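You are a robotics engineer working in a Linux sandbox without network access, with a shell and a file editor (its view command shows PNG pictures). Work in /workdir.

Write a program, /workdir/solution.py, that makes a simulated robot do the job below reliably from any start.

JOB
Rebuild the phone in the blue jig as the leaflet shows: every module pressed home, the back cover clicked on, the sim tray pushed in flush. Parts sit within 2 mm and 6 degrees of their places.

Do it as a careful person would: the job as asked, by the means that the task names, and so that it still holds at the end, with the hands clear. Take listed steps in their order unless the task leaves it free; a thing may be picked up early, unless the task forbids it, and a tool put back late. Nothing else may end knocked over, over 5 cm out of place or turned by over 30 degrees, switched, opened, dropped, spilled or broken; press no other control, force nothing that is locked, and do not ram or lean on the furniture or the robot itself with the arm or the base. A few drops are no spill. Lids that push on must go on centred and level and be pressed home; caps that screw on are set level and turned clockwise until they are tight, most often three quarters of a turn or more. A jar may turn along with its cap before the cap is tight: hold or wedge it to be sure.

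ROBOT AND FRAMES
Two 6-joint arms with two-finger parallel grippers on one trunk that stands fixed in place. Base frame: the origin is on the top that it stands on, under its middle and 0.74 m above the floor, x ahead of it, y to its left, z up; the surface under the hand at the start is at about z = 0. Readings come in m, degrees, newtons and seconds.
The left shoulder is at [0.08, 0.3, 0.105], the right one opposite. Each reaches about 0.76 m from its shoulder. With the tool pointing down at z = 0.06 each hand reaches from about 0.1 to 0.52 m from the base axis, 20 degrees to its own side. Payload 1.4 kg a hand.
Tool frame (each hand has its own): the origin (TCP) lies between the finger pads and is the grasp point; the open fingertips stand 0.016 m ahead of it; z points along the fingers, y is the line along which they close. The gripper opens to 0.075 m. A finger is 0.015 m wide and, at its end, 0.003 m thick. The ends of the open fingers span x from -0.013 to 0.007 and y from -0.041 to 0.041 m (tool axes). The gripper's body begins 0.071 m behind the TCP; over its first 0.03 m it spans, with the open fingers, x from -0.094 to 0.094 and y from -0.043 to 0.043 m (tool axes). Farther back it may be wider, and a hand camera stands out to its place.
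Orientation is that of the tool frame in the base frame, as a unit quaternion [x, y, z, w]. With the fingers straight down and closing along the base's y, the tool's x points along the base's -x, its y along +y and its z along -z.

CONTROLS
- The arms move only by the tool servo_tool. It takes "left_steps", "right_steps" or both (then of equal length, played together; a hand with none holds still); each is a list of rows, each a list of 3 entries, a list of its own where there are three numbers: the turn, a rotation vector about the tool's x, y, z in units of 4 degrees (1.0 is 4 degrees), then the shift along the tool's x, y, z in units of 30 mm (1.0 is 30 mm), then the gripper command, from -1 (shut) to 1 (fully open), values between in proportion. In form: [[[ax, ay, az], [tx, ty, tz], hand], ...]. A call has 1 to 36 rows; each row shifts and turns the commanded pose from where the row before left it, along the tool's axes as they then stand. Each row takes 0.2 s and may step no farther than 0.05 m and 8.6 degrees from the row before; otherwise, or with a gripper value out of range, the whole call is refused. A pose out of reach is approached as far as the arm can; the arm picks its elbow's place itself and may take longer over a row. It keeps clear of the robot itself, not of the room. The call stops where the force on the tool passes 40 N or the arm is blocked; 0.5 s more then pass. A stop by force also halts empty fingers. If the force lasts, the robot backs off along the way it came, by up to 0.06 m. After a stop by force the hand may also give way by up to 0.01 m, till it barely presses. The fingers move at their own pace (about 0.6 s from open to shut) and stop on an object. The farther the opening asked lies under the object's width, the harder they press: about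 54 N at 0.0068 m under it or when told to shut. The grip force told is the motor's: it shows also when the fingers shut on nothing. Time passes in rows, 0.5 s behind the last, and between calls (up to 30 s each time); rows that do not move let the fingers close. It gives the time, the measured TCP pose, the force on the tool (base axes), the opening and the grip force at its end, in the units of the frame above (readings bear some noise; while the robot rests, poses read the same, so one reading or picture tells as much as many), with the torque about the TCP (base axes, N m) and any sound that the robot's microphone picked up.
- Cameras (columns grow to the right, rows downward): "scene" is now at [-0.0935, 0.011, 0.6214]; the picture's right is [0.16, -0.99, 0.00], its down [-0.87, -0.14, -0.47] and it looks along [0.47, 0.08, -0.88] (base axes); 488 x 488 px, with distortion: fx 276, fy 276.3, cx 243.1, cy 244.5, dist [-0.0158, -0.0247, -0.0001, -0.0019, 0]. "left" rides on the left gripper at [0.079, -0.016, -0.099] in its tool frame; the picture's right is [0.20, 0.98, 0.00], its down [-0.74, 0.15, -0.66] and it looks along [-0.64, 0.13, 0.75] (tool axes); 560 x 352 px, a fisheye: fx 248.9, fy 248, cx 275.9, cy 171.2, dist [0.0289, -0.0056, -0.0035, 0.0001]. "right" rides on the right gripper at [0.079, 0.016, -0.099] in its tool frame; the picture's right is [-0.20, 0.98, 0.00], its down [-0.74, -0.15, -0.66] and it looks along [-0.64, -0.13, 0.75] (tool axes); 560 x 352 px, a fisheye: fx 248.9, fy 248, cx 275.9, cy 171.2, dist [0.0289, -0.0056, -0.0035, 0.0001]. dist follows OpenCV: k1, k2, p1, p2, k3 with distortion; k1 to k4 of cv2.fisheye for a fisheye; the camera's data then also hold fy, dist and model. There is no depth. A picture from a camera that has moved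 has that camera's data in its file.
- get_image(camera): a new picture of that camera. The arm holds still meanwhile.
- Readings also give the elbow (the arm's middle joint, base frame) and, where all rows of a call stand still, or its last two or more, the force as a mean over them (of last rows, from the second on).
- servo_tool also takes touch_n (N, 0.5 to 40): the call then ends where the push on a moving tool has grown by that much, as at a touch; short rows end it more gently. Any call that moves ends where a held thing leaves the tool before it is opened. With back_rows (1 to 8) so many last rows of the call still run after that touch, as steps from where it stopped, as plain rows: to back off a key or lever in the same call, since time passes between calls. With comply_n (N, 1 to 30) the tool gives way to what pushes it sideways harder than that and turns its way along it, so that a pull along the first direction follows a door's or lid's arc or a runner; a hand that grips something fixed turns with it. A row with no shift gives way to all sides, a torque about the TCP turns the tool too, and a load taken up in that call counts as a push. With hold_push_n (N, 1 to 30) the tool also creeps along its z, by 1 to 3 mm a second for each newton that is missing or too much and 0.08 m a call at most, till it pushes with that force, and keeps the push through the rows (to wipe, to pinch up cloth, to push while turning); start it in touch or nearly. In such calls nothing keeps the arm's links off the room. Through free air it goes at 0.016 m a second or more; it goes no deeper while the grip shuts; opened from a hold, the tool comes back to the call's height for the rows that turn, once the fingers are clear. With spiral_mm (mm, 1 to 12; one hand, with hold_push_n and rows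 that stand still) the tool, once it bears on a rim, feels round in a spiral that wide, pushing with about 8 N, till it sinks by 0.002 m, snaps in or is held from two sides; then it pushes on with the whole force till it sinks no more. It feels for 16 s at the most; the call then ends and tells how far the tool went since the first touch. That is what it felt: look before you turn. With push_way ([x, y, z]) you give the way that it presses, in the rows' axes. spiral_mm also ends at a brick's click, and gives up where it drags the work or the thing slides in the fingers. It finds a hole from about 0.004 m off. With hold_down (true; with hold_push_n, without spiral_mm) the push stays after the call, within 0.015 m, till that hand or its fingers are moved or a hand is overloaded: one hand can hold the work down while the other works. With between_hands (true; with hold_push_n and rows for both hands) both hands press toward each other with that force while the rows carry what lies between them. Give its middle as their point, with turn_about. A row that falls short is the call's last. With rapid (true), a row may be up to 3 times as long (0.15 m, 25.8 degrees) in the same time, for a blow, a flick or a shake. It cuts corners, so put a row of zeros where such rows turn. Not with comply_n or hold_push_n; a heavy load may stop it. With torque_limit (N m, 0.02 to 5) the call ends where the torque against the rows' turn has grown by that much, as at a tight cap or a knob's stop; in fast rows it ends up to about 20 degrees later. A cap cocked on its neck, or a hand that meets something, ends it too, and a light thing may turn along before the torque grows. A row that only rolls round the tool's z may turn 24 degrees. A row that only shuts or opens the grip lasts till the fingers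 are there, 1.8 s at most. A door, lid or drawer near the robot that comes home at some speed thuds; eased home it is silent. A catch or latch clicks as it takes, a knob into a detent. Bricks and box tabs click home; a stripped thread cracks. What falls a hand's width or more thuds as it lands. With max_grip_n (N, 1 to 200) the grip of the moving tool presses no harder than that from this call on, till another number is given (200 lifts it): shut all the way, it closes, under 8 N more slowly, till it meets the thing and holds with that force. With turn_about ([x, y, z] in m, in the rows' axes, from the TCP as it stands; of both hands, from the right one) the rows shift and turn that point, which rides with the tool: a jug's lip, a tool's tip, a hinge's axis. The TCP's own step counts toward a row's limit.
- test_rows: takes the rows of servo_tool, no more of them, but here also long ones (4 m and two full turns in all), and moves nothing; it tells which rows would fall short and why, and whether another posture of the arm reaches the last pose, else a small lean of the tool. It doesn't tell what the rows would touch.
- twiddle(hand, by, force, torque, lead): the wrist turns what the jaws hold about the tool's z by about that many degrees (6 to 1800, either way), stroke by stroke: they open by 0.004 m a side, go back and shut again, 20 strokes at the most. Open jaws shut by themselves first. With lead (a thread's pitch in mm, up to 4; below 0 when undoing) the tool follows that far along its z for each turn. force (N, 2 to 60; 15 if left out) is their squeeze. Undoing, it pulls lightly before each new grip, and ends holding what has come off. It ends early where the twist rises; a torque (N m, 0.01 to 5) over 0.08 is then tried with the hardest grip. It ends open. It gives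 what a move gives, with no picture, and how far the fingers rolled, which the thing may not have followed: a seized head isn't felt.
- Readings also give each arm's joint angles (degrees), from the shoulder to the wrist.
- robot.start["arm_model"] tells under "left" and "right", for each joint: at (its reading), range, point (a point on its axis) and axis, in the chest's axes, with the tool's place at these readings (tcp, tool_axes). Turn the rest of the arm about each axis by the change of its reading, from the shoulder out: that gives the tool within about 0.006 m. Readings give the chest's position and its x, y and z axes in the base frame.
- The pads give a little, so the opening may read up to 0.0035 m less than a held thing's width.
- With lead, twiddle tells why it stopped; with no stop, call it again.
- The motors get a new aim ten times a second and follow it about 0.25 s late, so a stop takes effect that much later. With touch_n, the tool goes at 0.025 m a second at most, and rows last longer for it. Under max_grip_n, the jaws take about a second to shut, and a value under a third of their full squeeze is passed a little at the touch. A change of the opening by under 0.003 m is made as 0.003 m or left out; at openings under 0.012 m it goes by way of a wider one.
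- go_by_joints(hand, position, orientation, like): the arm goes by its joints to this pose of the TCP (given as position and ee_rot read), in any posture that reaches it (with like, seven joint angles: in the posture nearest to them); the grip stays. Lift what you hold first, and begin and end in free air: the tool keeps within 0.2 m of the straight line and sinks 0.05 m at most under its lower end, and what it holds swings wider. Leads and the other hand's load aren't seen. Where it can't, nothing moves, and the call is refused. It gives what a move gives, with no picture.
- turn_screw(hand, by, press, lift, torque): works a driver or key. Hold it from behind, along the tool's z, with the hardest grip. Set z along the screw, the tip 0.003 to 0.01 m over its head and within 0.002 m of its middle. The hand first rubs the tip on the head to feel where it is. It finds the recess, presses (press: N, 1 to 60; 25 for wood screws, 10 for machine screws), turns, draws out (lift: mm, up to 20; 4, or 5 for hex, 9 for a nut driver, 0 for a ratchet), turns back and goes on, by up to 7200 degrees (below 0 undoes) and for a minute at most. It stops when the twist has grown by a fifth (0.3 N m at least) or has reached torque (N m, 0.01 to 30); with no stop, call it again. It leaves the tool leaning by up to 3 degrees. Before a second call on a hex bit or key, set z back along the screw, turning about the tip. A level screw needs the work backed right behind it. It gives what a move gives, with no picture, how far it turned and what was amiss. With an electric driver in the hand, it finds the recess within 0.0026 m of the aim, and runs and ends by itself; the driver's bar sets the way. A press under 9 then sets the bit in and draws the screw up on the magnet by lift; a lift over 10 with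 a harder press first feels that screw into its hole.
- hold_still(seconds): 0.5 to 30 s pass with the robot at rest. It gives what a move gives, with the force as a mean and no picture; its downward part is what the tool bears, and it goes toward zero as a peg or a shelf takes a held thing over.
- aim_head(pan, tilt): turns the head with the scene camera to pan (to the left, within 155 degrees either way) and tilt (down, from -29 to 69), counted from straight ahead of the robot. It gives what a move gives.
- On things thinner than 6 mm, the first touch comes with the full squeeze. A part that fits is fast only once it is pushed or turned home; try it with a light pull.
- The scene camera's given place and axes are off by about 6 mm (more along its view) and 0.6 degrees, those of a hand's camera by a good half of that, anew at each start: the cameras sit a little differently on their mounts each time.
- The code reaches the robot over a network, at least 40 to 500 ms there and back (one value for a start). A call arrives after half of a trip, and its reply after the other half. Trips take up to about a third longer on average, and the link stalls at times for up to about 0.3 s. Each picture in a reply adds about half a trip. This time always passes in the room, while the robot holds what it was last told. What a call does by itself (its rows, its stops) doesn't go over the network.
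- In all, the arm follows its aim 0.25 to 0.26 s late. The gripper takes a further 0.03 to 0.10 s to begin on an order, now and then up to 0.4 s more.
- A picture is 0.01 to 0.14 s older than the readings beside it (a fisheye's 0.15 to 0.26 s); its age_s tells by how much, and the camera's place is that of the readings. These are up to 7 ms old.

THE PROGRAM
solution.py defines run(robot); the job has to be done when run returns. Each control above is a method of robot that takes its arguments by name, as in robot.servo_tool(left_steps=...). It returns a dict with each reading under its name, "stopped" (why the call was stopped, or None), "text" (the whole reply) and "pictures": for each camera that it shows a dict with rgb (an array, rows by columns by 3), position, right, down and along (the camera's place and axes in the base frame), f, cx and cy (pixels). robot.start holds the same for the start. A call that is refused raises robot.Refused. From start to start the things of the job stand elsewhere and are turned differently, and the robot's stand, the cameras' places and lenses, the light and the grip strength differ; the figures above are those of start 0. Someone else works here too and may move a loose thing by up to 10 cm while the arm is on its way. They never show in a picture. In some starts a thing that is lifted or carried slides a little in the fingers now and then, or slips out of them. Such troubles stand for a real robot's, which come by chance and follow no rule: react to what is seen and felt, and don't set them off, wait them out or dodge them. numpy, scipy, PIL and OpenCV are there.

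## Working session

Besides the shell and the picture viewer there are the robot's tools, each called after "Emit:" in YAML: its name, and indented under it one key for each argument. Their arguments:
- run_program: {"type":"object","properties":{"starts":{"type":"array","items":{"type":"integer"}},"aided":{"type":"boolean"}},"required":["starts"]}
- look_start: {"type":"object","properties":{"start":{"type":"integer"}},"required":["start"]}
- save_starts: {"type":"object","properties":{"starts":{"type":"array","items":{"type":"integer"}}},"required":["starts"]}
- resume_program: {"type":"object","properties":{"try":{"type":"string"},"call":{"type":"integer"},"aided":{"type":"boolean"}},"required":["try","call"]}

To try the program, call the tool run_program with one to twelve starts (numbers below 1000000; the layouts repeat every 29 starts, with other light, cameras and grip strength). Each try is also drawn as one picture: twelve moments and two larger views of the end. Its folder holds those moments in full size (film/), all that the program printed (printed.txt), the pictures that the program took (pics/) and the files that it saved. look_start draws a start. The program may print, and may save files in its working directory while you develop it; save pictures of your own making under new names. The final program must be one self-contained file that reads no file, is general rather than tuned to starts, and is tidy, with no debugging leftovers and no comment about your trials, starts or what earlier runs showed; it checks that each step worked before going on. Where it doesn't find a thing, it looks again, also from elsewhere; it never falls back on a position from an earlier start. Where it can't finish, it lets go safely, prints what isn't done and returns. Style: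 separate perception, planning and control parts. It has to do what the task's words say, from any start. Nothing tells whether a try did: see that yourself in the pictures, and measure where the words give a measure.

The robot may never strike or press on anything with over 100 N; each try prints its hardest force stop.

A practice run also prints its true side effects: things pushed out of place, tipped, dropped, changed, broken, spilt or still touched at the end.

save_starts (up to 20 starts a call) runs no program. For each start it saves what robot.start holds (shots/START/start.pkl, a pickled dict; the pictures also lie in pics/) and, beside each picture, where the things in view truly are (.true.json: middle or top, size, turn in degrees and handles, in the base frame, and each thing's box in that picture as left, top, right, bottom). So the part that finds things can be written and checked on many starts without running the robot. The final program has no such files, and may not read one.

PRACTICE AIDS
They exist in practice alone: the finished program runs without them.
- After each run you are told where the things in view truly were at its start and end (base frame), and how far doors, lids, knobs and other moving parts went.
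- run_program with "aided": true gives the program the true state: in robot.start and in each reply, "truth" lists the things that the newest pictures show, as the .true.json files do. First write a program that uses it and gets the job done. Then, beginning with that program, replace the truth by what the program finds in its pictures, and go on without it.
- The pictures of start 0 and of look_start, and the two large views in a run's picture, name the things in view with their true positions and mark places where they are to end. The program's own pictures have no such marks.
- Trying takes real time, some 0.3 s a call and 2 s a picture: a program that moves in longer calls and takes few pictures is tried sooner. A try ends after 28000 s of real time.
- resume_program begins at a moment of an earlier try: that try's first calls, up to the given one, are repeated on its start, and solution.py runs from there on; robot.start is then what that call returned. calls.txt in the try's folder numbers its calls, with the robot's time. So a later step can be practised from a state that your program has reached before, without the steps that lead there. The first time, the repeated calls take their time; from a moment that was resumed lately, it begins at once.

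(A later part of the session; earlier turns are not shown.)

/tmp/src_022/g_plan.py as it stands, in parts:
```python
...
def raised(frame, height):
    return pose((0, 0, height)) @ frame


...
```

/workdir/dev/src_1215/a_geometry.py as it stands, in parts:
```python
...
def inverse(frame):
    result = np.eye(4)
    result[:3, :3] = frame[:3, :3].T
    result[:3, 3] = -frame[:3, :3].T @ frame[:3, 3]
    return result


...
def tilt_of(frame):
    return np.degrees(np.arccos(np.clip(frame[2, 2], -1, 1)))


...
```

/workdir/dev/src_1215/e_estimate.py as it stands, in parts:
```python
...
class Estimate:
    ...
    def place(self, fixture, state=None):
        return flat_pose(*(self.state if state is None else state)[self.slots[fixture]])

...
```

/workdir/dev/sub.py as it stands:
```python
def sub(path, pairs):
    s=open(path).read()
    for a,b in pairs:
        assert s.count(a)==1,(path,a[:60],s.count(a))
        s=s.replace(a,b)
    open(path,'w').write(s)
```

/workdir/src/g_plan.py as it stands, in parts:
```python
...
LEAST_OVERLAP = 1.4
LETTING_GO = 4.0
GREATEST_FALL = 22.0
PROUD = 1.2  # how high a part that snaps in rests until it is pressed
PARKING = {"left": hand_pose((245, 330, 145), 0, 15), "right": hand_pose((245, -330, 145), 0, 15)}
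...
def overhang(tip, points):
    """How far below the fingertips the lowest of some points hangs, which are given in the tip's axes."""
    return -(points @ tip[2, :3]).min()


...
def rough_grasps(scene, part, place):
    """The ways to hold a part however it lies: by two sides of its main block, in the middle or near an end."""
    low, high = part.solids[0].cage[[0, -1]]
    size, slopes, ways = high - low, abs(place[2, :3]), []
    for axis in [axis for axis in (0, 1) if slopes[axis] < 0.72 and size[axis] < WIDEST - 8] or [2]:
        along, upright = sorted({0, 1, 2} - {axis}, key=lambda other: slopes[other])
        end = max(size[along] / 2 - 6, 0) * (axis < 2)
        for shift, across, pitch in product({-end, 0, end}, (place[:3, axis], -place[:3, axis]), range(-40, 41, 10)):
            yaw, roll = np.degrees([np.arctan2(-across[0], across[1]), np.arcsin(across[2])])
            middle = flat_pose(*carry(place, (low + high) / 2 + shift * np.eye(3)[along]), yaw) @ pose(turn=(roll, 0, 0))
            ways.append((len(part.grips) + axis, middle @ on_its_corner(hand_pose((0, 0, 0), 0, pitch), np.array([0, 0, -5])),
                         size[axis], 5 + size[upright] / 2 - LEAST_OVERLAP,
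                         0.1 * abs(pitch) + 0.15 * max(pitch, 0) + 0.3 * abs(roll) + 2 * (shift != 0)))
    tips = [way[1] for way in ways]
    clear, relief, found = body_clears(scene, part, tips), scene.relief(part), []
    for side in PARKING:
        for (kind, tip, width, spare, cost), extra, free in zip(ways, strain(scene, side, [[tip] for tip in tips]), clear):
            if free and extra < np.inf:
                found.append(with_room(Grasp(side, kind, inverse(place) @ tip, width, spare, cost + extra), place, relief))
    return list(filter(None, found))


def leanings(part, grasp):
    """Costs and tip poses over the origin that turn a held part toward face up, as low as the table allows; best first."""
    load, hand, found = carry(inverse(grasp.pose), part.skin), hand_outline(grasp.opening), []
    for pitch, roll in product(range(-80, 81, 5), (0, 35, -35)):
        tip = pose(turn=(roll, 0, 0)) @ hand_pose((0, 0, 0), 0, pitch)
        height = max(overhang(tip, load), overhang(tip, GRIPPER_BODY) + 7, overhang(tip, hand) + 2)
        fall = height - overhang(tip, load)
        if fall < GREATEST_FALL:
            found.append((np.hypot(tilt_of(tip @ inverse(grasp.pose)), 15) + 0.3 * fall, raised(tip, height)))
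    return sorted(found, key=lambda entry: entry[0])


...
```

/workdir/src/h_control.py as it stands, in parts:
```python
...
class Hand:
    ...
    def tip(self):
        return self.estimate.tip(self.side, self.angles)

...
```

```bash
cd /workdir && cat src/f_scene.py
```

```text
# ----------------------------------------------------------------------------
# Perception: what lies where.
# ----------------------------------------------------------------------------

WORK_AREA = (40, 640, -450, 500)
CELL = 4
SEARCH_RADIUS = 130.0
STEEPNESS = 2.15

# How far a part may be off in a look: shift and turn in its own axes.
LYING = (1.5, 1.5, 0.02, 0.05, 0.05, 4)
LANDED = (1.5, 1.5, 0.5, 3, 3, 5)
ASTRAY = (3, 3, 1, 2, 2, 8)
TUMBLED = (3, 3, 1, 10, 10, 10)
SLIDING = (3, 0.3, 0.1, 0.3, 1, 1)
HELD = (2.5, 0.1, 0.5, 0.2, 3, 0.3)  # in the tip's axes


@dataclass
class Whereabouts:
    """A part's pose on its `holder`: a fixture, a hand, or, where it lies loose, itself.
    It is `astray` where it has come to lie by chance."""
    holder: str
    pose: np.ndarray
    astray: bool = False


@dataclass
class Sighting:
    """What a look showed: whether it found the fixture, and the part's pose on its holder if it found that."""
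    fixture: bool
    part: np.ndarray = None


def square(centre, radius):
    return np.repeat(centre[:2], 2) + (-radius, radius, -radius, radius)


def cell_values(chart, places):
    """What a chart of the work area's cells holds at some places."""
    cells = ((places[..., :2] - WORK_AREA[::2]) / CELL).round().astype(int).clip(0, np.subtract(chart.shape[::-1], 1))
    return chart[cells[..., 1], cells[..., 0]]


def best_first(entries):
    return sorted(entries, key=lambda entry: -entry[0])


def fingers_of(hand):
    """What a hand hides in the pictures of its own camera."""
    return Body(finger_solids(hand.opening, 0.3) + PALM, hand.mount, mask=True)


def least_turned(part, place, like):
    """Of the poses in which a part looks the same, the one most like another."""
    turn = yaw_of(inverse(place) @ like)
    return place @ flat_pose(0, 0, 0, turn - wrap(turn, part.symmetry))


def alike(part, place, other, shift, turn):
    """Whether two poses of a part differ by less than a shift and a turn."""
    apart = twist_of(inverse(other) @ least_turned(part, place, other))
    return np.linalg.norm(apart[:3]) < shift and np.linalg.norm(apart[3:]) < turn


def near_seat(part, where):
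    """Whether a part lies so near its seat that pushing it is all that is left to do."""
    shift = (20, 3) if part is SIM_TRAY else 3
    return (where.holder == "jig" and (abs(where.pose[:2, 3] - part.seat[:2]) < shift).all() and tilt_of(where.pose) < 20
            and abs(wrap(yaw_of(where.pose), part.symmetry)) < 8 and where.pose[2, 3] > part.seat[2] - 3)


def lie_of(part, place):
    """The way of lying that is nearest to a pose."""
    return min(part.lies, key=lambda lie: tilt_of(place @ inverse(lie)))


def come_to_rest(part, place, eye, relief):
    """One camera cannot tell near from far: slide a pose along the line of sight
    until the part bears on what is under it. Where it can lie level there, it does."""
    lie, middle = lie_of(part, place), (place @ part.centre)[:3, 3]
    level = flat_pose(*middle, yaw_of(place @ inverse(lie))) @ at_height(lie @ part.centre, 0) @ inverse(part.centre)
    ray = (middle - eye) / (eye[2] - middle[2])
    for frame in (level, place):
        sink = 0.0
        for sinks in (np.arange(-20, 20.0), np.linspace(0, 1, 6)):
            points = carry(frame, part.skin) + (sink + sinks[:, None, None]) * ray
            gaps = points[..., 2] - relief(points.reshape(-1, 3)).reshape(len(sinks), -1)
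            free = gaps.min(1) > 0
            touches = np.flatnonzero(free[:-1] & ~free[1:])
            if len(touches) == 0:
                return place
            touch = touches[abs(sinks[touches]).argmin()]
            sink += sinks[touch]
        bearing = carry(lie, part.skin[gaps[touch] < 0.5])[:, :2]
        steady = 0.25 * carry(lie, part.skin)[:, :2].max(0).clip(0, 8)
        if frame is place or len(bearing) and (bearing.min(0) < -steady).all() and (bearing.max(0) > steady).all():
            return pose(sink * ray) @ frame


class Scene:
    GOOD_MATCH = 0.53
    AS_EXPECTED = 0.73  # a part that gleams, or is as dark as its pocket, shows by its outline more than by its colours

    def __init__(self, robot, estimate):
        self.robot, self.estimate = robot, estimate
        self.lens = Lens(robot.start["pictures"]["scene"])
        self.parts = {part: Whereabouts(part.rest, flat_pose(*part.post[:2], POST_TOP)) if part.rest else
                      Whereabouts(part.name, np.eye(4)) for part in LEAFLET_ORDER}
        self.head_turn = 0
        self.from_afar = {}
        self.charts = []

    def solids_of(self, fixture, without=None):
        return FIXTURES.get(fixture, []) + [solid for part, where in self.parts.items()
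                                            if where.holder == fixture and part is not without
                                            for solid in moved(part.solids, where.pose)]

    def place_of(self, part):
        return self.estimate.place(self.parts[part].holder) @ self.parts[part].pose

    def standing(self, part):
        """Names of the fixtures and of the parts that lie by themselves, one part aside."""
        return [*FIXTURES, *(other.name for other, where in self.parts.items() if where.holder == other.name != part.name)]

    def surroundings(self, part):
        """Solids and place of everything that is known to be on the table, a part aside."""
        return [(self.solids_of(name, part), self.estimate.place(name)) for name in self.standing(part)]

    def relief(self, part):
        """A function that tells how high a part's surroundings are under some points."""
        groups = self.surroundings(part)
        return lambda points: np.max([surface(solids, carry(inverse(place), points)[:, :2]) for solids, place in groups], 0)

    def note(self, part, place, holders=FIXTURES):
        """Record that a part lies astray at a place, on one of these fixtures or by itself."""
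        place = least_turned(part, place, self.estimate.place("jig"))
        for holder in holders:
            if (abs((inverse(self.estimate.place(holder)) @ place)[:2, 3]) < FIXTURES[holder][0].cage[-1, :2] + 10).all():
                break
        else:
            holder = part.name
            self.estimate.put(holder, place, 3.0)
            self.from_afar.pop(holder, None)
        self.parts[part] = Whereabouts(holder, inverse(self.estimate.place(holder)) @ place, True)

    def follow(self, part, seen, eye):
        """Take in a measured pose of a part on its holder. A part on its post is held to be
        exactly in place unless it is clearly not."""
        where = self.parts[part]
        if where.astray and where.holder in FIXTURES:
            holder = self.estimate.place(where.holder)
            seen = inverse(holder) @ come_to_rest(part, holder @ seen, eye, self.relief(part))
        if where.astray or not alike(part, seen, where.pose, 1.2, 7):
            where.pose = least_turned(part, seen, where.pose)

    def follow_slide(self, part, seen, eye):
        """Take in a held part's measured pose if it has clearly slid. Only the shift across the line of sight shows."""
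        where = self.parts[part]
        ray = (where.pose[:3, 3] - eye) * (1, 0, 1)
        log("drift", (seen - where.pose)[:3, 3], turn_of(seen @ inverse(where.pose)))
        seen = pose(ray * (ray @ (where.pose - seen)[:3, 3]) / (ray @ ray)) @ seen
        if not alike(part, seen, where.pose, 1.6, 8):
            log("ADOPT", (seen - where.pose)[:3, 3])
            where.pose = seen

    def overview(self, turn=0):
        """A picture from the scene camera, with the head turned so far from where it began."""
        if turn != self.head_turn:
            pan, tilt = self.robot.start["head pan, tilt"]
            self.robot.aim_head(pan=pan + turn, tilt=tilt)
            self.head_turn = turn
        return self.robot.get_image(camera="scene")["pictures"]["scene"]

    def bare_table(self, picture):
        """Which cells of the work area show nothing but the table in a picture of the scene camera."""
        seen, inside, _ = top_view(self.lens, picture["rgb"].astype(np.float32), camera_pose(picture), WORK_AREA, 0, CELL)
        hue = np.log(soften(seen, 0.8) + 20)
        hue -= hue.mean(-1, keepdims=True)
        return inside & (np.linalg.norm(hue - np.median(hue[inside], 0), axis=-1) < 0.13)

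    def find_from_afar(self, picture, solids, before=None):
        """Where a large thing stands in a picture of the scene camera, if it shows: near where it
        stood `before`, or anywhere. Unlike its likeness on the leaflet, it has bare table around it."""
        area = WORK_AREA if before is None else square(before[:3, 3], SEARCH_RADIUS)
        image, camera, bare = picture["rgb"].astype(np.float32), camera_pose(picture), self.bare_table(picture)
        height = np.median([solid.points[:, 2].mean() for solid in solids])
        around = np.pad(rounded(*np.ptp(solids[0].points, axis=0)[:2] + 36, 30, 8), ((0, 0), (0, 1)))
        found = []
        for x, y, yaw, score in propose_places(self.lens, image, camera, solids, area, min(height, 16), 3, 3):
            if score > 0.3 and cell_values(bare, carry(flat_pose(x, y, 0, yaw), around)).mean() > 0.25:
                body = Body(solids, inverse(camera) @ flat_pose(x, y, 0, yaw), (8, 8, 0.5, 0.1, 0.1, 5))
                align_body(self.lens, image, [body], body, 5, 1)
                fit_bodies(self.lens, image, [body], 5)
                log("afar", round(score, 2), round(body.match, 2), (camera @ body.pose)[:2, 3].round())
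                unturned = before is not None and abs(wrap(yaw - yaw_of(before))) < 60
                if body.match > (0.45 if unturned else 0.7):
                    found.append((score + body.match + 0.1 * unturned, camera @ body.pose))
        return max(found, key=lambda entry: entry[0])[1] if found else None

    def survey(self, picture, names):
        """Look for large things in a picture of the scene camera, and start anew with those
        that have moved since the last time. Returns the ones that do not show."""
        missing = []
        for name in names:
            before = self.from_afar.get(name)
            place = self.find_from_afar(picture, self.solids_of(name), before)
            if place is None:
                missing.append(name)
                continue
            if before is None or (abs(twist_of(inverse(before) @ place)) > (4, 4, 9, 9, 9, 2)).any():
                self.estimate.put(name, place)
            self.from_afar[name] = place
        return missing

    def covered(self, holders, margin):
        """Which cells of the work area lie within a margin of these fixtures or loose parts."""
        cells = np.stack(np.meshgrid(np.arange(*WORK_AREA[:2], CELL), np.arange(*WORK_AREA[2:], CELL)), -1)
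        places = [(self.estimate.place(name), self.solids_of(name)[0].cage[-1, :2]) for name in holders]
        return np.any([(abs((cells - place[:2, 3]) @ place[:2, :2]) < half + margin).all(-1) for place, half in places], 0)

    def chart(self, picture):
        """Note how far each cell is from the unknown things on the table; inside them it counts below zero."""
        known = self.bare_table(picture) | self.covered(filter(self.solids_of, self.from_afar), 15)
        outside, inside = (cv2.distanceTransform(mask.astype(np.uint8), cv2.DIST_L2, 5) for mask in (known, ~known))
        self.charts.append((outside - inside) * CELL)

    def skyline(self, places):
        """How high the unknown things that stood beyond the arms' feet at first may be, if they are as steep as the leaflet."""
        return STEEPNESS * (12 - cell_values(self.charts[0], places)) * (places[..., 0] > 300)

    def ceiling(self, part, places):
        """How high anything but a part may be near some places."""
        unknown = np.where(cell_values(self.charts[-1], places) > 6, 0, np.maximum(self.skyline(places), 40))
        tops = [cell_values(self.covered([name], 10), places) * max(solid.cage[-1, 2] for solid in self.solids_of(name))
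                for name in self.standing(part)]
        return np.max([unknown, *tops], 0)

    def clearance(self, part, places):
        """How far table places are from everything but a part."""
        free = (self.charts[-1] > 0) & ~self.covered(self.standing(part), 0)
        return cell_values(cv2.distanceTransform(np.pad(np.uint8(free), 1), cv2.DIST_L2, 5)[1:-1, 1:-1] * CELL, places)

    def calibrate(self, hand, image):
        """Find the open fingers in a picture of their own camera."""
        fingers = Body(finger_solids(hand.opening), hand.mount, (5, 5, 5, 0.3, 0.3, 0.3), (0, 0, -10))
        palm = Body(PALM, hand.mount, mask=True)
        for reach, scale in ((24, 2), (6, 1)):
            align_body(hand.lens, image, [fingers, palm], fingers, reach, scale)
            palm.pose = fingers.pose
        fit_bodies(hand.lens, image, [fingers, palm], 8)
        if fingers.match > 0.75:
            hand.mount = fingers.pose
        return fingers.match > 0.75

    def _orient(self, hand, image, fixture, part, expected=True):
        """Fit a fixture to a hand's picture, and learn from that where the hand is. A part on it
        or in the hand is drawn where it is `expected`. Returns the fixture, the fingers and that part."""
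        place, where = self.estimate.place(fixture), self.parts.get(part)
        apart = part is not None and fixture != part.name
        doubt = self.estimate.doubt(hand.side, hand.angles, fixture)
        shift, turn = max(2.0, 2 * doubt[:3].max()), max(1.0, 2 * doubt[3:].max())
        anchor = Body(self.solids_of(fixture, part if apart else None), inverse(hand.camera) @ place,
                      (shift,) * 3 + (turn,) * 3, (inverse(place) @ hand.tip)[:3, 3])
        bodies = [anchor, fingers_of(hand)]
        if apart and expected and where.holder == hand.side:
            bodies.append(Body(part.solids, hand.mount @ where.pose))
        for reach, scale in ((60, 3), (16, 2), (6, 1))[0 if shift > 9 else 1 if shift > 3 else 2:]:
            align_body(hand.lens, image, bodies, anchor, reach, scale)
        if apart and expected and where.holder == fixture:
            bodies.append(Body(part.solids, anchor.pose @ where.pose))
        fit_bodies(hand.lens, image, bodies, 5)
        if anchor.match > self.GOOD_MATCH:
            seen = inverse(anchor.pose) @ hand.mount
            axes = np.kron(np.eye(2), seen[:3, :3])
            noise = 9 * axes.T @ anchor.covariance @ axes + 0.04 ** 2 * np.eye(6)
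            self.estimate.observe(hand.side, hand.angles, fixture, seen, noise)
        anchor.freedom = None
        self.last = image, bodies  # dev
        return bodies

    def look(self, hand, fixture, part=None, freedom=None):
        """Take a picture with a hand's camera, learn from it where the hand is relative to
        a fixture, and measure a part that is on that fixture or in the hand."""
        image = hand.picture()
        bodies = self._orient(hand, image, fixture, part)
        sighting = Sighting(bodies[0].match > self.GOOD_MATCH)
        if len(bodies) > 2:
            where, subject = self.parts[part], bodies[2]
            holder = hand.mount if where.holder == hand.side else bodies[0].pose
            subject.pose, subject.freedom = holder @ where.pose, freedom
            if measure(hand.lens, image, bodies, subject) or subject.match + subject.evidence > self.AS_EXPECTED:
                sighting.part = inverse(holder) @ subject.pose
        elif sighting.fixture and part is not None:
            sighting.part = self.parts[part].pose
        return sighting

    def sticks_out(self, hand, part):
        """Whether a picture from above shows the tray sticking out of its slot, by a millimetre or more."""
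        image = hand.picture()
        bodies = self._orient(hand, image, "jig", part, False)
        places = [flat_pose(*part.seat) @ pose((-out, 0, 0)) for out in np.arange(1.5, 24)]
        trays = [Body(part.solids, bodies[0].pose @ place) for place in places]
        evidence = [weigh_evidence(hand.lens, image, bodies + [tray], tray) for tray in trays]
        log("protrusion", np.round(evidence, 2))
        out = max(evidence) > 0.28
        self.parts[part] = Whereabouts("jig", places[np.argmax(evidence)] if out else flat_pose(*part.seat))
        return out

    def known_bodies(self, hand, image, part):
        """Everything but a part, with the things that are well in view fitted to a hand's picture."""
        fitted = {}
        for name in self.standing(part):
            outline = carry(self.estimate.place(name), self.solids_of(name, part)[0].cage)
            if hand.lens.shows(carry(inverse(hand.camera), outline)) > 0.25:
                anchor = self._orient(hand, image, name, part, False)[0]
                if anchor.match > self.GOOD_MATCH:
                    fitted[name] = anchor
        return [fitted.get(name) or Body(self.solids_of(name, part), inverse(hand.camera) @ self.estimate.place(name))
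                for name in self.standing(part)] + [fingers_of(hand)]


class View:
    """A picture of a hand's camera in which a lost part is looked for."""

    def __init__(self, scene, hand, part):
        self.part, self.lens, self.image = part, hand.lens, hand.picture()
        self.known = scene.known_bodies(hand, self.image, part)
        self.camera, self.relief = hand.camera, scene.relief(part)
        self.backdrop = Backdrop(self.lens, self.image, self.known)

    def _guesses(self, area):
        """Poses that the part may have in an area, by its colours and by its outline."""
        part, camera, backdrop = self.part, self.camera, self.backdrop
        by_colour = [guess for spot in backdrop.spots(camera, part, area, 4) for guess in backdrop.guesses(camera, part, spot)]
        yield from (place for _, place in best_first(by_colour)[:8])
        cell = np.clip(part.size.max() / 30, 0.8, 2.5)
        for lie, ground in product(part.lies[:2], (3, DECK)):
            solids = moved(part.solids, lie)
            for x, y, yaw, _ in propose_places(self.lens, backdrop.strange, camera, solids, area, ground + part.size[2], cell, 3):
                place = come_to_rest(part, flat_pose(x, y, ground, yaw) @ lie, camera[:3, 3], self.relief)
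                if abs((place @ inverse(lie))[2, 3] - ground) < 16:
                    yield place

    def rate(self, guess):
        """A score for the part's being near a pose, and the pose that fits best."""
        subject = Body(self.part.solids, inverse(self.camera) @ guess, TUMBLED)
        bodies = self.known + [subject]
        if measure(self.lens, self.image, bodies, subject):
            place = come_to_rest(self.part, self.camera @ subject.pose, self.camera[:3, 3], self.relief)
            if 0 < (place @ self.part.centre)[2, 3] < TRAVEL_HEIGHT:
                marks, spill = weigh_markings(self.lens, self.image, bodies), min(self.backdrop.spill(bodies), 1)
                self.notes = subject.match, subject.evidence, marks, spill, subject.pixels  # dev
                return subject.match + subject.evidence + 0.6 * marks - 0.5 * spill, place
        self.notes = None  # dev
        return 0.0, guess

    def candidates(self, centre, radius):
        """Scores and poses of the different things that look like the part around a place, best first."""
        found = []
        for score, place in best_first(map(self.rate, self._guesses(square(centre, radius)))):
            if score > 0.55 and not any(alike(self.part, place, other, 3, 20) for _, other in found):
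                found.append((score, place))
        return found


def verdicts(views, guesses):
    """Mean scores of some poses of a part over several views, each with the best view's own fit, best first."""
    ratings = [[view.rate(guess) for view in views] for guess in guesses]
    return best_first((np.mean([score for score, _ in row]), best_first(row)[0][1]) for row in ratings)
```

```bash
cd /workdir && cat src/b_models.py && cat dev/t65.py
```

```text
# ----------------------------------------------------------------------------
# Models of the things. Each has its origin in the middle of its underside and,
# once built in, its axes along the jig's: y toward the phone's camera end.
# ----------------------------------------------------------------------------

COLOURS = {
    "table": (185, 150, 100), "finger": (62, 60, 58), "blue": (55, 125, 215), "pad": (62, 62, 62),
    "screw": (205, 205, 205), "case": (165, 165, 165), "deck": (150, 152, 156), "rib": (62, 62, 64),
    "slot": (15, 15, 15), "pink": (200, 155, 170), "post": (170, 130, 140), "green": (40, 125, 70),
    "navy": (70, 95, 170), "chip": (65, 65, 68), "die": (100, 100, 108), "gold": (220, 175, 60),
    "steel": (200, 200, 202), "copper": (215, 125, 65), "white": (225, 225, 215), "black": (55, 55, 55),
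    "red": (190, 55, 50), "glass": (50, 52, 65), "yellow": (240, 200, 60), "orange": (230, 140, 40),
    "teal": (65, 165, 160),
}

POST_TOP = 14.0
DECK = 28.0
RIM = 30.0
POCKETS = [  # middle, size and floor
    (-5.5, -12.3, 43.5, 47.9, 25.4), (0, -57.1, 54.2, 12.1, 25.4), (-14, -43.7, 26.3, 12.7, 25.4),
    (6.4, -43.7, 12.7, 12.7, 25.5), (18.6, 55.1, 14.7, 14.4, 24.6), (1.9, 55.1, 13.4, 13.3, 25.1),
    (-16.6, 55, 18.2, 11.2, 25.2)]


def jig_solids():
    solids = [box(0, 0, 83.5, 180.2, 0, 5.7, "blue"), box(0, 0, 51.9, 144.5, 5.7, 22, "pad")]
    for a in (1, -1):
        solids.append(span(-16, 16, 66.6 * a, 72.2 * a, 5.7, 26.9, "blue"))
        for b in (1, -1):
            solids += [disc(34.2 * a, 82.4 * b, 5.6, 5.7, 7.5, "screw"),
                       span(30.6 * a, 36.1 * a, 44.2 * b, 58.2 * b, 5.7, 26.9, "blue")]
    outer, inner = rounded(56.75, 128.75, 3.75, 3), rounded(55, 127, 2.85, 3)
    solids += [box(0, 0, 60, 132, 22.4, DECK - 0.07, "case", 5.4), prism(inner, 26, DECK, "deck")]
    for x, y, size_x, size_y, _ in POCKETS:
        low, high = rounded(size_x, size_y, 0) + (x, y), rounded(size_x + 2.15, size_y + 2.15, 0) + (x, y)
        solids.append(Solid([(*p, DECK - 0.7) for p in low] + [(*p, DECK + 0.02) for p in high], "rib", "deck"))
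    for x, y, size_x, size_y, floor in POCKETS:
        solids.append(Solid(box(x, y, size_x, size_y, floor, DECK - 0.68, "rib").points, "rib", "deck"))
    solids += ring(outer, inner, 25, RIM, "rib")
    solids += [box(0, y, 55.2, 1.24, 27, 29.05, "rib") for y in (46.35, 12.2)]
    return solids + [span(-30.03, -29, 20.7, 37.5, 25.2, 27.15, "slot")]


def finger_solids(opening, margin=0.0):
    """Both fingers in the tip's axes: the tool's, moved to the middle of the fingertips' edge."""
    sections = [(-0.8, -6, 6, -0.14, 2.7), (-27.3, -30.7, 5.7, 0.83, 7.66), (-67.7, -56.7, 6, 3.3, 24.4)]
    corners = [[(x, 0.5065 * opening + y, z + margin) for x in (back - margin, front + margin)
                for y in (inner - margin, outer + margin)] for z, back, front, inner, outer in sections]
    return [Solid(np.array(lower + upper) * (1, side, 1), "finger")
            for side in (1, -1) for lower, upper in zip(corners, corners[1:])]


TIP_IN_TOOL = pose((-0.8, 0, 16.5))
TIP_LENGTH = 12.0
WIDEST = 75.0
PALM = [span(-30, 9, -80, 80, -96, -62, "finger")]
GRIPPER_BODY = np.array([*product((-94, -47, 47, 94), (-43, 0, 43), (-87.5, -117.5)), *product((-10,), (-85, 85), (-70,)),
                         *product((-50, 50), (-45, 45), (-160, -210))])


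def hand_outline(opening):
    return np.vstack([GRIPPER_BODY, *(solid.points for solid in finger_solids(opening))])


@dataclass
class Grip:
    """A way to hold a part: the hand's yaws, the place of the fingertips' middle,
    the part's width there, and the pitches that the hand may have, best first."""
    yaws: tuple
    point: tuple
    width: float
    pitches: tuple = (0, 5, -5, 10, -10, 15, -15, 20, -20)


ACROSS_X, ACROSS_Y = (90, -90), (0, 180)


@dataclass(eq=False)
class Part:
    """`grips` are listed best first. `post` is its stand's place and size on its rest.
    It takes a `push` of so many newtons at most, looks the same after a turn by `symmetry`,
    and its underside is `hollow` so deep.
    `lies` are the poses in which it can lie on a level top: face up, face down, and on its sides."""
    name: str
    solids: list
    rest: str
    post: tuple
    seat: tuple
    grips: list
    snaps: bool = True
    push: float = 33.0
    symmetry: float = 360.0
    hollow: float = 0.0

    def __post_init__(self):
        self.size = np.ptp(np.vstack([solid.points for solid in self.solids]), axis=0)
        self.top = self.height((0, 0))
        self.pushes = np.outer(np.arange(self.push, 6, -6)[::-1], (0, 0, -1))
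        half = self.size[:2] / 2 - 0.6
        grid = np.stack(np.meshgrid(*[np.linspace(-end, end, 2 + int(end)) for end in half]), -1).reshape(-1, 2)
        tops = surface(self.solids, grid)
        sole = self.hollow * (abs(grid) < half - 0.1).all(1)
        self.skin = np.vstack([np.c_[grid, sole][tops > 0], np.c_[grid, tops][tops > 0]])
        self.centre = pose((0, 0, self.size[2] / 2))
        sides = [(90, 0, 0), (0, 90, 0), (-90, 0, 0), (0, -90, 0)][:int(np.ceil(self.symmetry / 90))]
        self.lies = []
        for turn in [(0, 0, 0), (180, 0, 0)] + sides:
            height = abs(pose(turn=turn)[2, :3]) @ self.size
            if height < 7 * self.size[2]:
                self.lies.append(pose((0, 0, height / 2), turn) @ inverse(self.centre))

    def height(self, place):
        return surface(self.solids, np.array([place[:2]], float))[0]


def both_ways(size_x, size_y, z):
    return [Grip(ACROSS_Y, (0, 0, z), size_y), Grip(ACROSS_X, (0, 0, z), size_x)]


def shield_solids(size_x, size_y, height, colour, holes):
    inside = Solid(box(0, 0, size_x - 1.6, size_y - 1.6, -0.02, 2, colour).points, colour, colour)
    return [box(0, 0, size_x, size_y, 0, height, colour, 1.5), inside] + [
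        box(*hole, 1.1, 1.1, 2.2, height + 0.03, "black") for hole in holes]


def camera_solids(side, barrel, glass, colour):
    return [box(0, 0, side, side, 0, 5.1, "steel"), disc(0, 0, barrel, 1, 7.8, colour), disc(0, 0, glass, 1, 7.9, "glass")]


PORT_BOARD = Part(
    "port board",
    [box(0, 0, 53.7, 11.5, 0, 1.35, "navy"), box(22.3, 2.2, 7.6, 6.3, 0.5, 2.3, "gold"),
     box(11, 0, 6, 7.9, 0.5, 4.3, "chip"), box(0, -1.5, 8.4, 7.4, 0.5, 4.2, "steel"),
     box(-17.1, 0, 11.9, 7.9, 0.5, 4.3, "chip")],
    "module rest", (-45.1, -42.1, 34.6, 7.6, 14), (0, -57.1, 25.4),
    [Grip(ACROSS_Y, (0, 0, -1.4), 11.5), Grip(ACROSS_Y, (-17.1, 0, 1.4), 7.9), Grip(ACROSS_Y, (13, 0, 1.4), 7.9)])
MAIN_BOARD = Part(
    "main board",
    [box(0, 0, 53.7, 32.1, 0, 1.6, "green"), box(-10, 0, 23, 19, 1, 3.65, "chip"), box(-10, 0, 12.1, 12.2, 1, 3.75, "die"),
     box(15, 8, 13.8, 9.9, 1, 3.55, "chip"), box(22.3, -11.2, 6.6, 6, 1, 1.9, "gold")],
    "board rest", (-45, 30, 39.5, 20.5, 14.3), (0, 29.3, DECK), both_ways(53.7, 32, -1.2) + [Grip(ACROSS_Y, (-10, 0, 1.6), 19)])
RADIO_SHIELD = Part(
    "radio shield", shield_solids(16.8, 12.9, 2.8, "copper", [(-4, 0), (4, 0)]),
    "board rest", (60.1, -40.1, 10.4, 7.4, 16), (15, 37.3, 29.5), both_ways(17, 13, 0), symmetry=180, hollow=2)
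SHIELD_PLATE = Part(
    "shield plate", shield_solids(26.1, 22.1, 3, "steel", product((-8, 0, 8), (-6, 6))),
    "board rest", (-55, -28.2, 17.2, 14.5, 16), (-10, 29.3, 29.5), both_ways(26, 22, 0), symmetry=180, hollow=2)
EARPIECE = Part(
    "earpiece", [box(0, 0, 17.1, 9.9, 0, 6, "white", 0.8), box(0, 0, 12.8, 4.8, 1, 6.05, "chip")],
    "board rest", (60.2, -2.1, 11.4, 7.2, 14), (-16.6, 55, 25.4), both_ways(17, 10, 3),
    snaps=False, push=15, symmetry=180)
SMALL_CAMERA = Part(
    "small camera", camera_solids(11.5, 10.1, 5.75, "red"),
    "board rest", (60.2, 36, 7.7, 7.9, 14), (1.9, 55.1, 25.1), both_ways(11.5, 11.5, 2.3), symmetry=90)
LARGE_CAMERA = Part(
    "large camera", camera_solids(12.5, 10.9, 6.7, "black"),
    "board rest", (18, 36, 8.6, 8.3, 14), (18.6, 55.1, 24.6), both_ways(12.5, 12.5, 2.3), symmetry=90)
MOTOR = Part(
    "vibration motor", [disc(0, 0, 11.3, 0, 5.7, "gold"), disc(0, 0, 7, 1, 5.8, "chip")],
    "module rest", (14.1, -2, 7.6, 7.5, 14), (6.4, -43.7, 25.3), both_ways(11.3, 11.3, 2.7),
    snaps=False, push=7, symmetry=0.1)
LOUDSPEAKER = Part(
    "loudspeaker", [box(0, 0, 25.7, 11.9, 0, 6.4, "black", 1), box(0, 0, 18.3, 8.3, 1, 6.5, "steel")],
    "module rest", (14.1, -42.1, 17.8, 7.7, 14), (-14, -43.7, 25.4), both_ways(25.7, 12, 3.2), symmetry=180)
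BATTERY = Part(
    "battery", [box(0, 0, 42.5, 47.2, 0, 5.95, "chip"), span(-21.2, 21.2, 17.4, 23.65, 5, 6, "yellow")],
    "module rest", (-46.1, 24.2, 28, 33, 14), (-5.5, -12.3, 25.4), both_ways(42.5, 47, 2.8)[::-1],
    snaps=False, push=15)
LINK_STRIP = Part(
    "link strip",
    [box(0, 0, 8.4, 76, 0, 2.25, "orange")] + [box(0, y, 7.9, 7.7, 2.25, 4.6, "steel") for y in (-34.2, 34.2)],
    "module rest", (60.3, 4, 5.4, 47.4, 14), (22.3, -18, 28.1),
    [Grip(ACROSS_X, (0, y, -0.5), 8.4) for y in (0, -18, 18, -32, 32)], symmetry=180)
BACK_COVER = Part(
    "back cover",
    [box(0, 0, 59.5, 132, 0, 7.6, "teal", 5.7), box(10.6, 54.7, 33.8, 18.2, 1, 7.7, "black", 4.7),
     disc(18.9, 54.7, 12.1, 1, 7.8, "steel"), disc(2.5, 54.7, 10.8, 1, 7.8, "steel"),
     disc(18.9, 54.7, 9.4, 1, 7.85, "glass"), disc(2.5, 54.7, 8.35, 1, 7.85, "glass")],
    None, None, (0, 0, DECK), [Grip(ACROSS_X, (0, y, 2.5), 60) for y in (0, -25, 25)], hollow=5)
SIM_TRAY = Part(
    "sim tray",
    [span(-12.6, 15.1, -8.05, 8.05, 0, 1.45, "steel"), span(-15.1, -12.6, -8, 8, 0, 1.75, "teal"),
     span(-8, 7.8, -5.5, 5.5, 0.5, 1.55, "white"), span(-2.8, 6.3, -3.85, 3.85, 0.5, 1.6, "gold")],
    "board rest", (2, -28.2, 19.8, 11.5, 14), (-15, 29.1, 25.1),
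    [Grip((0,), (-10, 0, -3.2), 16, (30, 25, 35)), Grip((0,), (-12.5, 0, -2.4), 16, (20, 15)),
     Grip((0,), (-14.5, 0, -1.4), 16, (10, 5, 0))], snaps=False)

LEAFLET_ORDER = [PORT_BOARD, MAIN_BOARD, RADIO_SHIELD, SHIELD_PLATE, EARPIECE, SMALL_CAMERA, LARGE_CAMERA,
                 LOUDSPEAKER, MOTOR, BATTERY, LINK_STRIP, BACK_COVER, SIM_TRAY]


def rest_solids(name):
    return [box(0, 0, 170, 120, 0, 6, "pink")] + [
        box(*part.post[:4], 6, part.post[4], "post") for part in LEAFLET_ORDER if part.rest == name]


FIXTURES = {"jig": jig_solids(), "board rest": rest_solids("board rest"), "module rest": rest_solids("module rest")}
from core import *
import pickle
class FakeRobot:
    Refused=RuntimeError
    def __init__(s,start): s.start=start
def job_at(run,call=None):
    d=pickle.load(open(f'/workdir/runs/{run}/states.pkl','rb')); job=Job(FakeRobot(d['start'])); d=d['states'][call if call is not None else sorted(d['states'])[3]]
    job.estimate.state[:]=d['state']; job.estimate.covariance[:]=d['cov']; job.scene.from_afar=d['afar']; job.scene.charts=d.get('charts') or [d['room']]
    for k,h in d['hands'].items(): vars(job.hands[k]).update(h)
    job.scene.parts.update({p:Whereabouts(**d['parts'][p.name]) for p in LEAFLET_ORDER})
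    return job
if __name__=='__main__':
    rng=np.random.default_rng(0)
    for part in LEAFLET_ORDER:
        job=job_at(sys.argv[1]); S=job.scene
        for lie in part.lies[1:3]:
            seat=job.seat(part)
            while True:
                xy=seat[:2,3]+rng.normal(0,70,2); place=flat_pose(*xy,0,rng.random()*360)@lie
                if S.relief(part)(carry(place,part.skin)).max()==0 and xy[0]>150: break
            S.note(part,place); t=time.time(); L=list(islice(turnovers(S,part,[],seat[:3,3]),3))
            for g,tip in L[:1]:
                P=place@g.pose; rel=tip@inverse(g.pose)
                print(part.name[:10].ljust(10),'%3.0f'%tilt_of(lie),xy.round(),g.side,'pitch %.0f'%-np.degrees(np.arcsin(P[2,0])),'z %.1f'%P[2,3],'spare %.1f'%g.spare,'| tip',tip[:3,3].round(),'pitch %.0f roll %.0f'%tuple(-np.degrees(np.arcsin(tip[2,:2]))),'tilt %.0f fall %.0f'%(tilt_of(rel),carry(rel,part.skin)[:,2].min()),'%.1fs'%(time.time()-t))
            if not L: print(part.name,tilt_of(lie),xy,'NONE')
```

```bash
cd /workdir; ls runs | tail -30 | tr '\n' ' '; ls runs/039_start124 runs/039_start124/film
```

```text
036_start96 036_start97 037_start87 037_start88 037_start89 037_start90 037_start92 037_start93 038_start94 038_start95 038_start96 038_start97 039_start124 039_start125 039_start126 039_start127 039_start128 039_start129 039_start130 039_start131 039_start132 039_start133 039_start134 039_start135 040_start164 041_start145 041_start149 041_start160 041_start164 042_start164 runs/039_start124:
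L002.png
L003.png
L004.png
L005.png
L006.png
L007.png
L008.png
L010.png
L011.png
L012.png
L013.png
L014.png
L015.png
L016.png
L017.png
L019.png
L020.png
L021.png
L022.png
L023.png
L024.png
L025.png
L027.png
L028.png
L029.png
L030.png
L031.png
L032.png
L033.png
L035.png
L036.png
L037.png
L038.png
L039.png
L040.png
L041.png
L043.png
L044.png
L045.png
L046.png
L047.png
L048.png
L049.png
L050.png
L051.png
L052.png
L054.png
L055.png
L056.png
L057.png
L058.png
L059.png
L060.png
L061.png
L064.png
L065.png
L066.png
L067.png
L068.png
L069.png
L070.png
L071.png
L072.png
L073.png
L075.png
L076.png
L077.png
L078.png
L079.png
L080.png
L081.png
L082.png
L083.png
L086.png
L087.png
L088.png
L089.png
L090.png
L091.png
L092.png
L093.png
L094.png
L095.png
L096.png
L102.png
L103.png
L104.png
L105.png
L106.png
L107.png
L108.png
L109.png
L110.png
L111.png
L115.png
L116.png
L117.png
L118.png
L119.png
L120.png
L121.png
L122.png
L123.png
L124.png
L125.png
L126.png
L127.png
L128.png
L129.png
L130.png
L131.png
L132.png
L133.png
L134.png
L135.png
L136.png
L138.png
L139.png
L140.png
L141.png
L142.png
L143.png
L144.png
calls.txt
film
film.png
log.txt
pics
printed.txt
rec.pkl
solution.py
states.pkl

runs/039_start124/film:
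00_0s.png
01_30s.png
02_66s.png
03_88s.png
04_124s.png
05_174s.png
06_247s.png
07_344s.png
08_473s.png
09_555s.png
10_655s.png
11_748s.png
```

```bash
cd /workdir; python -c "
from PIL import Image
im=Image.open('runs/039_start124/film/05_174s.png'); print(im.size)"
```

```text
(640, 400)
```

View /workdir/runs/039_start124/film/05_174s.png

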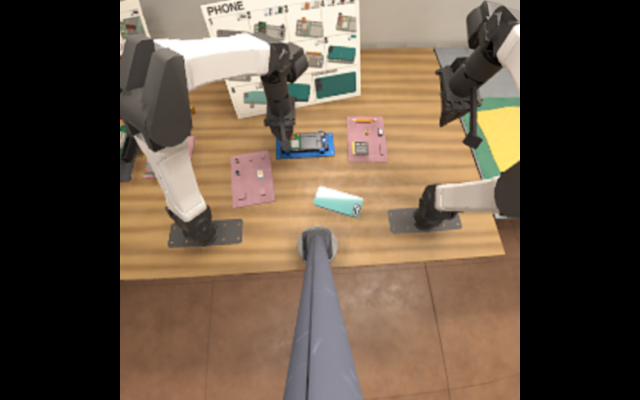

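```bash
cd /workdir && cat dev/core.py | head -20; cd dev && OMP_NUM_THREADS=1 python t65.py 039_start124 2>&1 | cut -c1-170
```

```text
import sys,os,glob,time
sys.path.insert(0,'/workdir/dev')
from view import *
import numpy as np
np.set_printoptions(suppress=True,linewidth=200,precision=2)
for f in sorted(glob.glob('/workdir/src/*.py')): exec(compile(open(f).read(),f,'exec'))
def campose(pic):
    T=np.eye(4); R=np.c_[pic['right'],pic['down'],pic['along']]
    T[:3,:3]=Rotation.from_matrix(R).as_matrix(); T[:3,3]=np.array(pic['position'])*1000
    return T
def ortho(lens,img,T,xr,yr,z,k=8):
    # T: cam<-body ; picture with +X up and +Y left
    X,Y=np.meshgrid(np.arange(xr[1],xr[0],-1/k),np.arange(yr[1],yr[0],-1/k),indexing='ij')
    uv=lens.project(carry(T,np.stack([X,Y,np.full_like(X,z)],-1))).astype(np.float32)
    return cv2.remap(img,uv[...,0],uv[...,1],cv2.INTER_CUBIC)
def grid(im,xr,yr,k,step=10,alpha=0.35):
    im=np.ascontiguousarray(np.clip(im,0,255).astype(np.uint8)); o=im.copy()
    for x in range(int(np.ceil(xr[0]/step))*step,int(xr[1])+1,step):
        r=int(round((xr[1]-x)*k)); cv2.line(o,(0,r),(im.shape[1],r),(255,255,0),1); cv2.putText(im,str(x),(2,r-2),0,0.45,(255,0,0),1)
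    for y in range(int(np.ceil(yr[0]/step))*step,int(yr[1])+1,step):
port board 180 [418.  19.] left pitch -20 z 2.1 spare 2.5 | tip [220.  30.  55.] pitch 65 roll -0 tilt 95 fall 13 0.5s
port board  90 [239. -91.] right pitch 30 z 3.1 spare 9.3 | tip [220.  30.  12.] pitch -45 roll -0 tilt 15 fall 14 0.3s
main board 180 [165.  24.] left pitch 30 z 3.0 spare 1.7 | tip [220.  30.  55.] pitch -65 roll -0 tilt 85 fall 12 1.2s
radio shie 180 [372. 120.] left pitch 30 z 3.0 spare 0.9 | tip [360. 190.  23.] pitch -50 roll -0 tilt 100 fall 19 0.7s
radio shie  90 [439.   0.] right pitch 20 z 9.8 spare 10.0 | tip [240.  30.  12.] pitch 45 roll -0 tilt 25 fall 13 0.2s
shield pla 180 [253.   7.] right pitch -30 z 3.0 spare 1.0 | tip [220.  30.  23.] pitch 50 roll -0 tilt 100 fall 16 1.3s
earpiece   180 [241.  50.] left pitch -30 z 3.0 spare 4.0 | tip [220.  50.  23.] pitch 50 roll -0 tilt 100 fall 19 1.0s
earpiece    90 [266.  56.] left pitch -30 z 3.0 spare 7.9 | tip [220.  50.  12.] pitch 45 roll -0 tilt 15 fall 12 0.4s
small came 180 [435. -23.] left pitch -20 z 2.1 spare 6.1 | tip [380. 150.  12.] pitch 45 roll -0 tilt 115 fall 11 0.3s
small came  90 [424. 120.] left pitch -0 z 10.8 spare 9.3 | tip [380. 150.  23.] pitch -50 roll -0 tilt 40 fall 21 0.3s
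large came 180 [325. 167.] left pitch -40 z 4.1 spare 5.5 | tip [420. 110.  23.] pitch 50 roll -0 tilt 90 fall 21 0.9s
large camera 89.99999999999999 [472.86 156.83] NONE
loudspeake 180 [229. -34.] left pitch -30 z 3.0 spare 4.5 | tip [220.  30.  34.] pitch 55 roll -0 tilt 95 fall 19 1.0s
loudspeake  90 [223.  -6.] left pitch -20 z 9.3 spare 9.5 | tip [220.  30.  12.] pitch -45 roll -0 tilt 25 fall 12 0.3s
vibration  180 [ 382. -117.] right pitch 30 z 3.0 spare 3.8 | tip [220. -70.  23.] pitch -50 roll -0 tilt 100 fall 21 0.4s
vibration   90 [ 303. -116.] left pitch 10 z 7.1 spare 4.7 | tip [220.  10.  23.] pitch 50 roll -0 tilt 50 fall 13 0.2s
battery    180 [433.  90.] left pitch 30 z 3.0 spare 4.0 | tip [220.  30.  45.] pitch -60 roll -0 tilt 90 fall 13 0.4s
link strip 180 [420. -52.] right pitch -30 z 3.0 spare 2.6 | tip [ 500. -290.   75.] pitch 75 roll -0 tilt 75 fall 12 0.5s
link strip  90 [390. 119.] left pitch 0 z 0.0 spare 7.0 | tip [200.  50.  18.] pitch -28 roll -35 tilt 55 fall 0 0.4s
back cover 180 [468.  23.] right pitch 20 z 2.1 spare 6.0 | tip [180. -10. 120.] pitch -80 roll -0 tilt 80 fall 0 0.3s
sim tray   180 [423.   9.] left pitch 10 z 1.0 spare 0.1 | tip [400. 190.  34.] pitch -55 roll -0 tilt 115 fall 19 0.5s
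```

```bash
cd /workdir && cp -r src dev/src_1320 && PYTHONPATH=dev python - <<'E'
from sub import sub
sub('src/g_plan.py', [
("GREATEST_FALL = 22.0\n", "GENTLE_FALL, GREATEST_FALL = 22.0, 45.0\n"),
('''    """Costs and tip poses over the origin that turn a held part toward face up, as low as the table allows; best first."""
''','''    """Costs and tip poses over the origin that turn a held part toward face up, as low as the table allows; best first.
    A thick part may be left on its side, but a thin one has to be turned past upright."""
'''),
('''        fall = height - overhang(tip, load)
        if fall < GREATEST_FALL:
            found.append((np.hypot(tilt_of(tip @ inverse(grasp.pose)), 15) + 0.3 * fall, raised(tip, height)))
''','''        fall, tilt = height - overhang(tip, load), tilt_of(tip @ inverse(grasp.pose))
        lacking = tilt - 80 - np.degrees(np.arctan2(part.size[2], np.ptp(load @ tip[2, :3])))
        if fall < GREATEST_FALL:
            cost = np.hypot(tilt, 15) + 6 * max(lacking, 0) + 0.3 * fall + max(fall - GENTLE_FALL, 0)
            found.append((cost, raised(tip, height)))
'''),
('''(place[:3, axis], -place[:3, axis]), range(-40, 41, 10)):''','''(place[:3, axis], -place[:3, axis]), ROUGH_PITCHES):'''),
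('''5 + size[upright] / 2 - LEAST_OVERLAP,''','''5 + max(size[upright] / 2 - LEAST_OVERLAP, 0),'''),
("PROUD = 1.2", "ROUGH_PITCHES = (-35, -25, -12, 0, 12, 25, 35)\nPROUD = 1.2"),
])
E
cd dev && OMP_NUM_THREADS=1 python t65.py 039_start124 2>&1 | cut -c1-170
```

```text
port board 180 [418.  19.] right pitch 25 z 2.5 spare 3.1 | tip [220.  30.  65.] pitch -70 roll -0 tilt 85 fall 23 0.4s
port board  90 [239. -91.] right pitch 25 z 2.8 spare 9.3 | tip [220.  30.  12.] pitch -45 roll -0 tilt 20 fall 14 0.3s
main board 180 [165.  24.] right pitch 35 z 3.4 spare 2.3 | tip [220.  30.  55.] pitch -65 roll -0 tilt 80 fall 13 1.0s
radio shie 180 [372. 120.] left pitch 25 z 2.5 spare 0.9 | tip [420. 130.  45.] pitch -60 roll -0 tilt 95 fall 43 0.6s
radio shie  90 [439.   0.] right pitch 25 z 9.4 spare 10.1 | tip [240.  30.  12.] pitch 45 roll -0 tilt 20 fall 13 0.3s
shield pla 180 [253.   7.] right pitch 35 z 3.4 spare 1.0 | tip [220.  30.  45.] pitch -60 roll -0 tilt 85 fall 29 1.1s
earpiece   180 [241.  50.] left pitch -35 z 3.4 spare 4.0 | tip [220.  50.  23.] pitch 50 roll -0 tilt 95 fall 18 0.9s
earpiece    90 [266.  56.] right pitch 35 z 3.4 spare 7.8 | tip [220.  50.  12.] pitch -45 roll -0 tilt 10 fall 12 0.3s
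small came 180 [435. -23.] left pitch -25 z 2.5 spare 6.0 | tip [380. 150.  23.] pitch 50 roll -0 tilt 105 fall 22 0.3s
small came  90 [424. 120.] left pitch -0 z 10.8 spare 9.3 | tip [380. 150.  23.] pitch -50 roll -0 tilt 40 fall 21 0.3s
large came 180 [325. 167.] left pitch -35 z 3.4 spare 5.8 | tip [420. 110.  23.] pitch 50 roll -0 tilt 95 fall 21 0.8s
large camera 89.99999999999999 [472.86 156.83] NONE
loudspeake 180 [229. -34.] left pitch -35 z 3.4 spare 4.4 | tip [220.  30.  34.] pitch 55 roll -0 tilt 90 fall 19 0.9s
loudspeake  90 [223.  -6.] left pitch -25 z 8.9 spare 9.6 | tip [220.  30.  12.] pitch -45 roll -0 tilt 20 fall 12 0.3s
vibration  180 [ 382. -117.] right pitch -25 z 5.4 spare 1.1 | tip [420.  10.  23.] pitch 50 roll -0 tilt 105 fall 21 0.3s
vibration   90 [ 303. -116.] left pitch 12 z 7.3 spare 4.6 | tip [220.  10.  23.] pitch 50 roll -0 tilt 52 fall 13 0.2s
battery    180 [433.  90.] left pitch -25 z 2.5 spare 4.1 | tip [220.  30.  65.] pitch 70 roll -0 tilt 85 fall 29 0.3s
link strip 180 [420. -52.] right pitch -25 z 2.5 spare 3.0 | tip [ 500. -290.   84.] pitch 80 roll -0 tilt 75 fall 21 0.4s
link strip  90 [390. 119.] left pitch 0 z 0.0 spare 7.0 | tip [200.  50.  18.] pitch -28 roll -35 tilt 55 fall 0 0.3s
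back cover 180 [468.  23.] right pitch 25 z 2.5 spare 5.9 | tip [180. -10. 118.] pitch -80 roll -0 tilt 75 fall 0 0.3s
sim tray   180 [423.   9.] right pitch 35 z 3.4 spare 0.3 | tip [220.  30.  45.] pitch -60 roll -0 tilt 85 fall 39 0.5s
```

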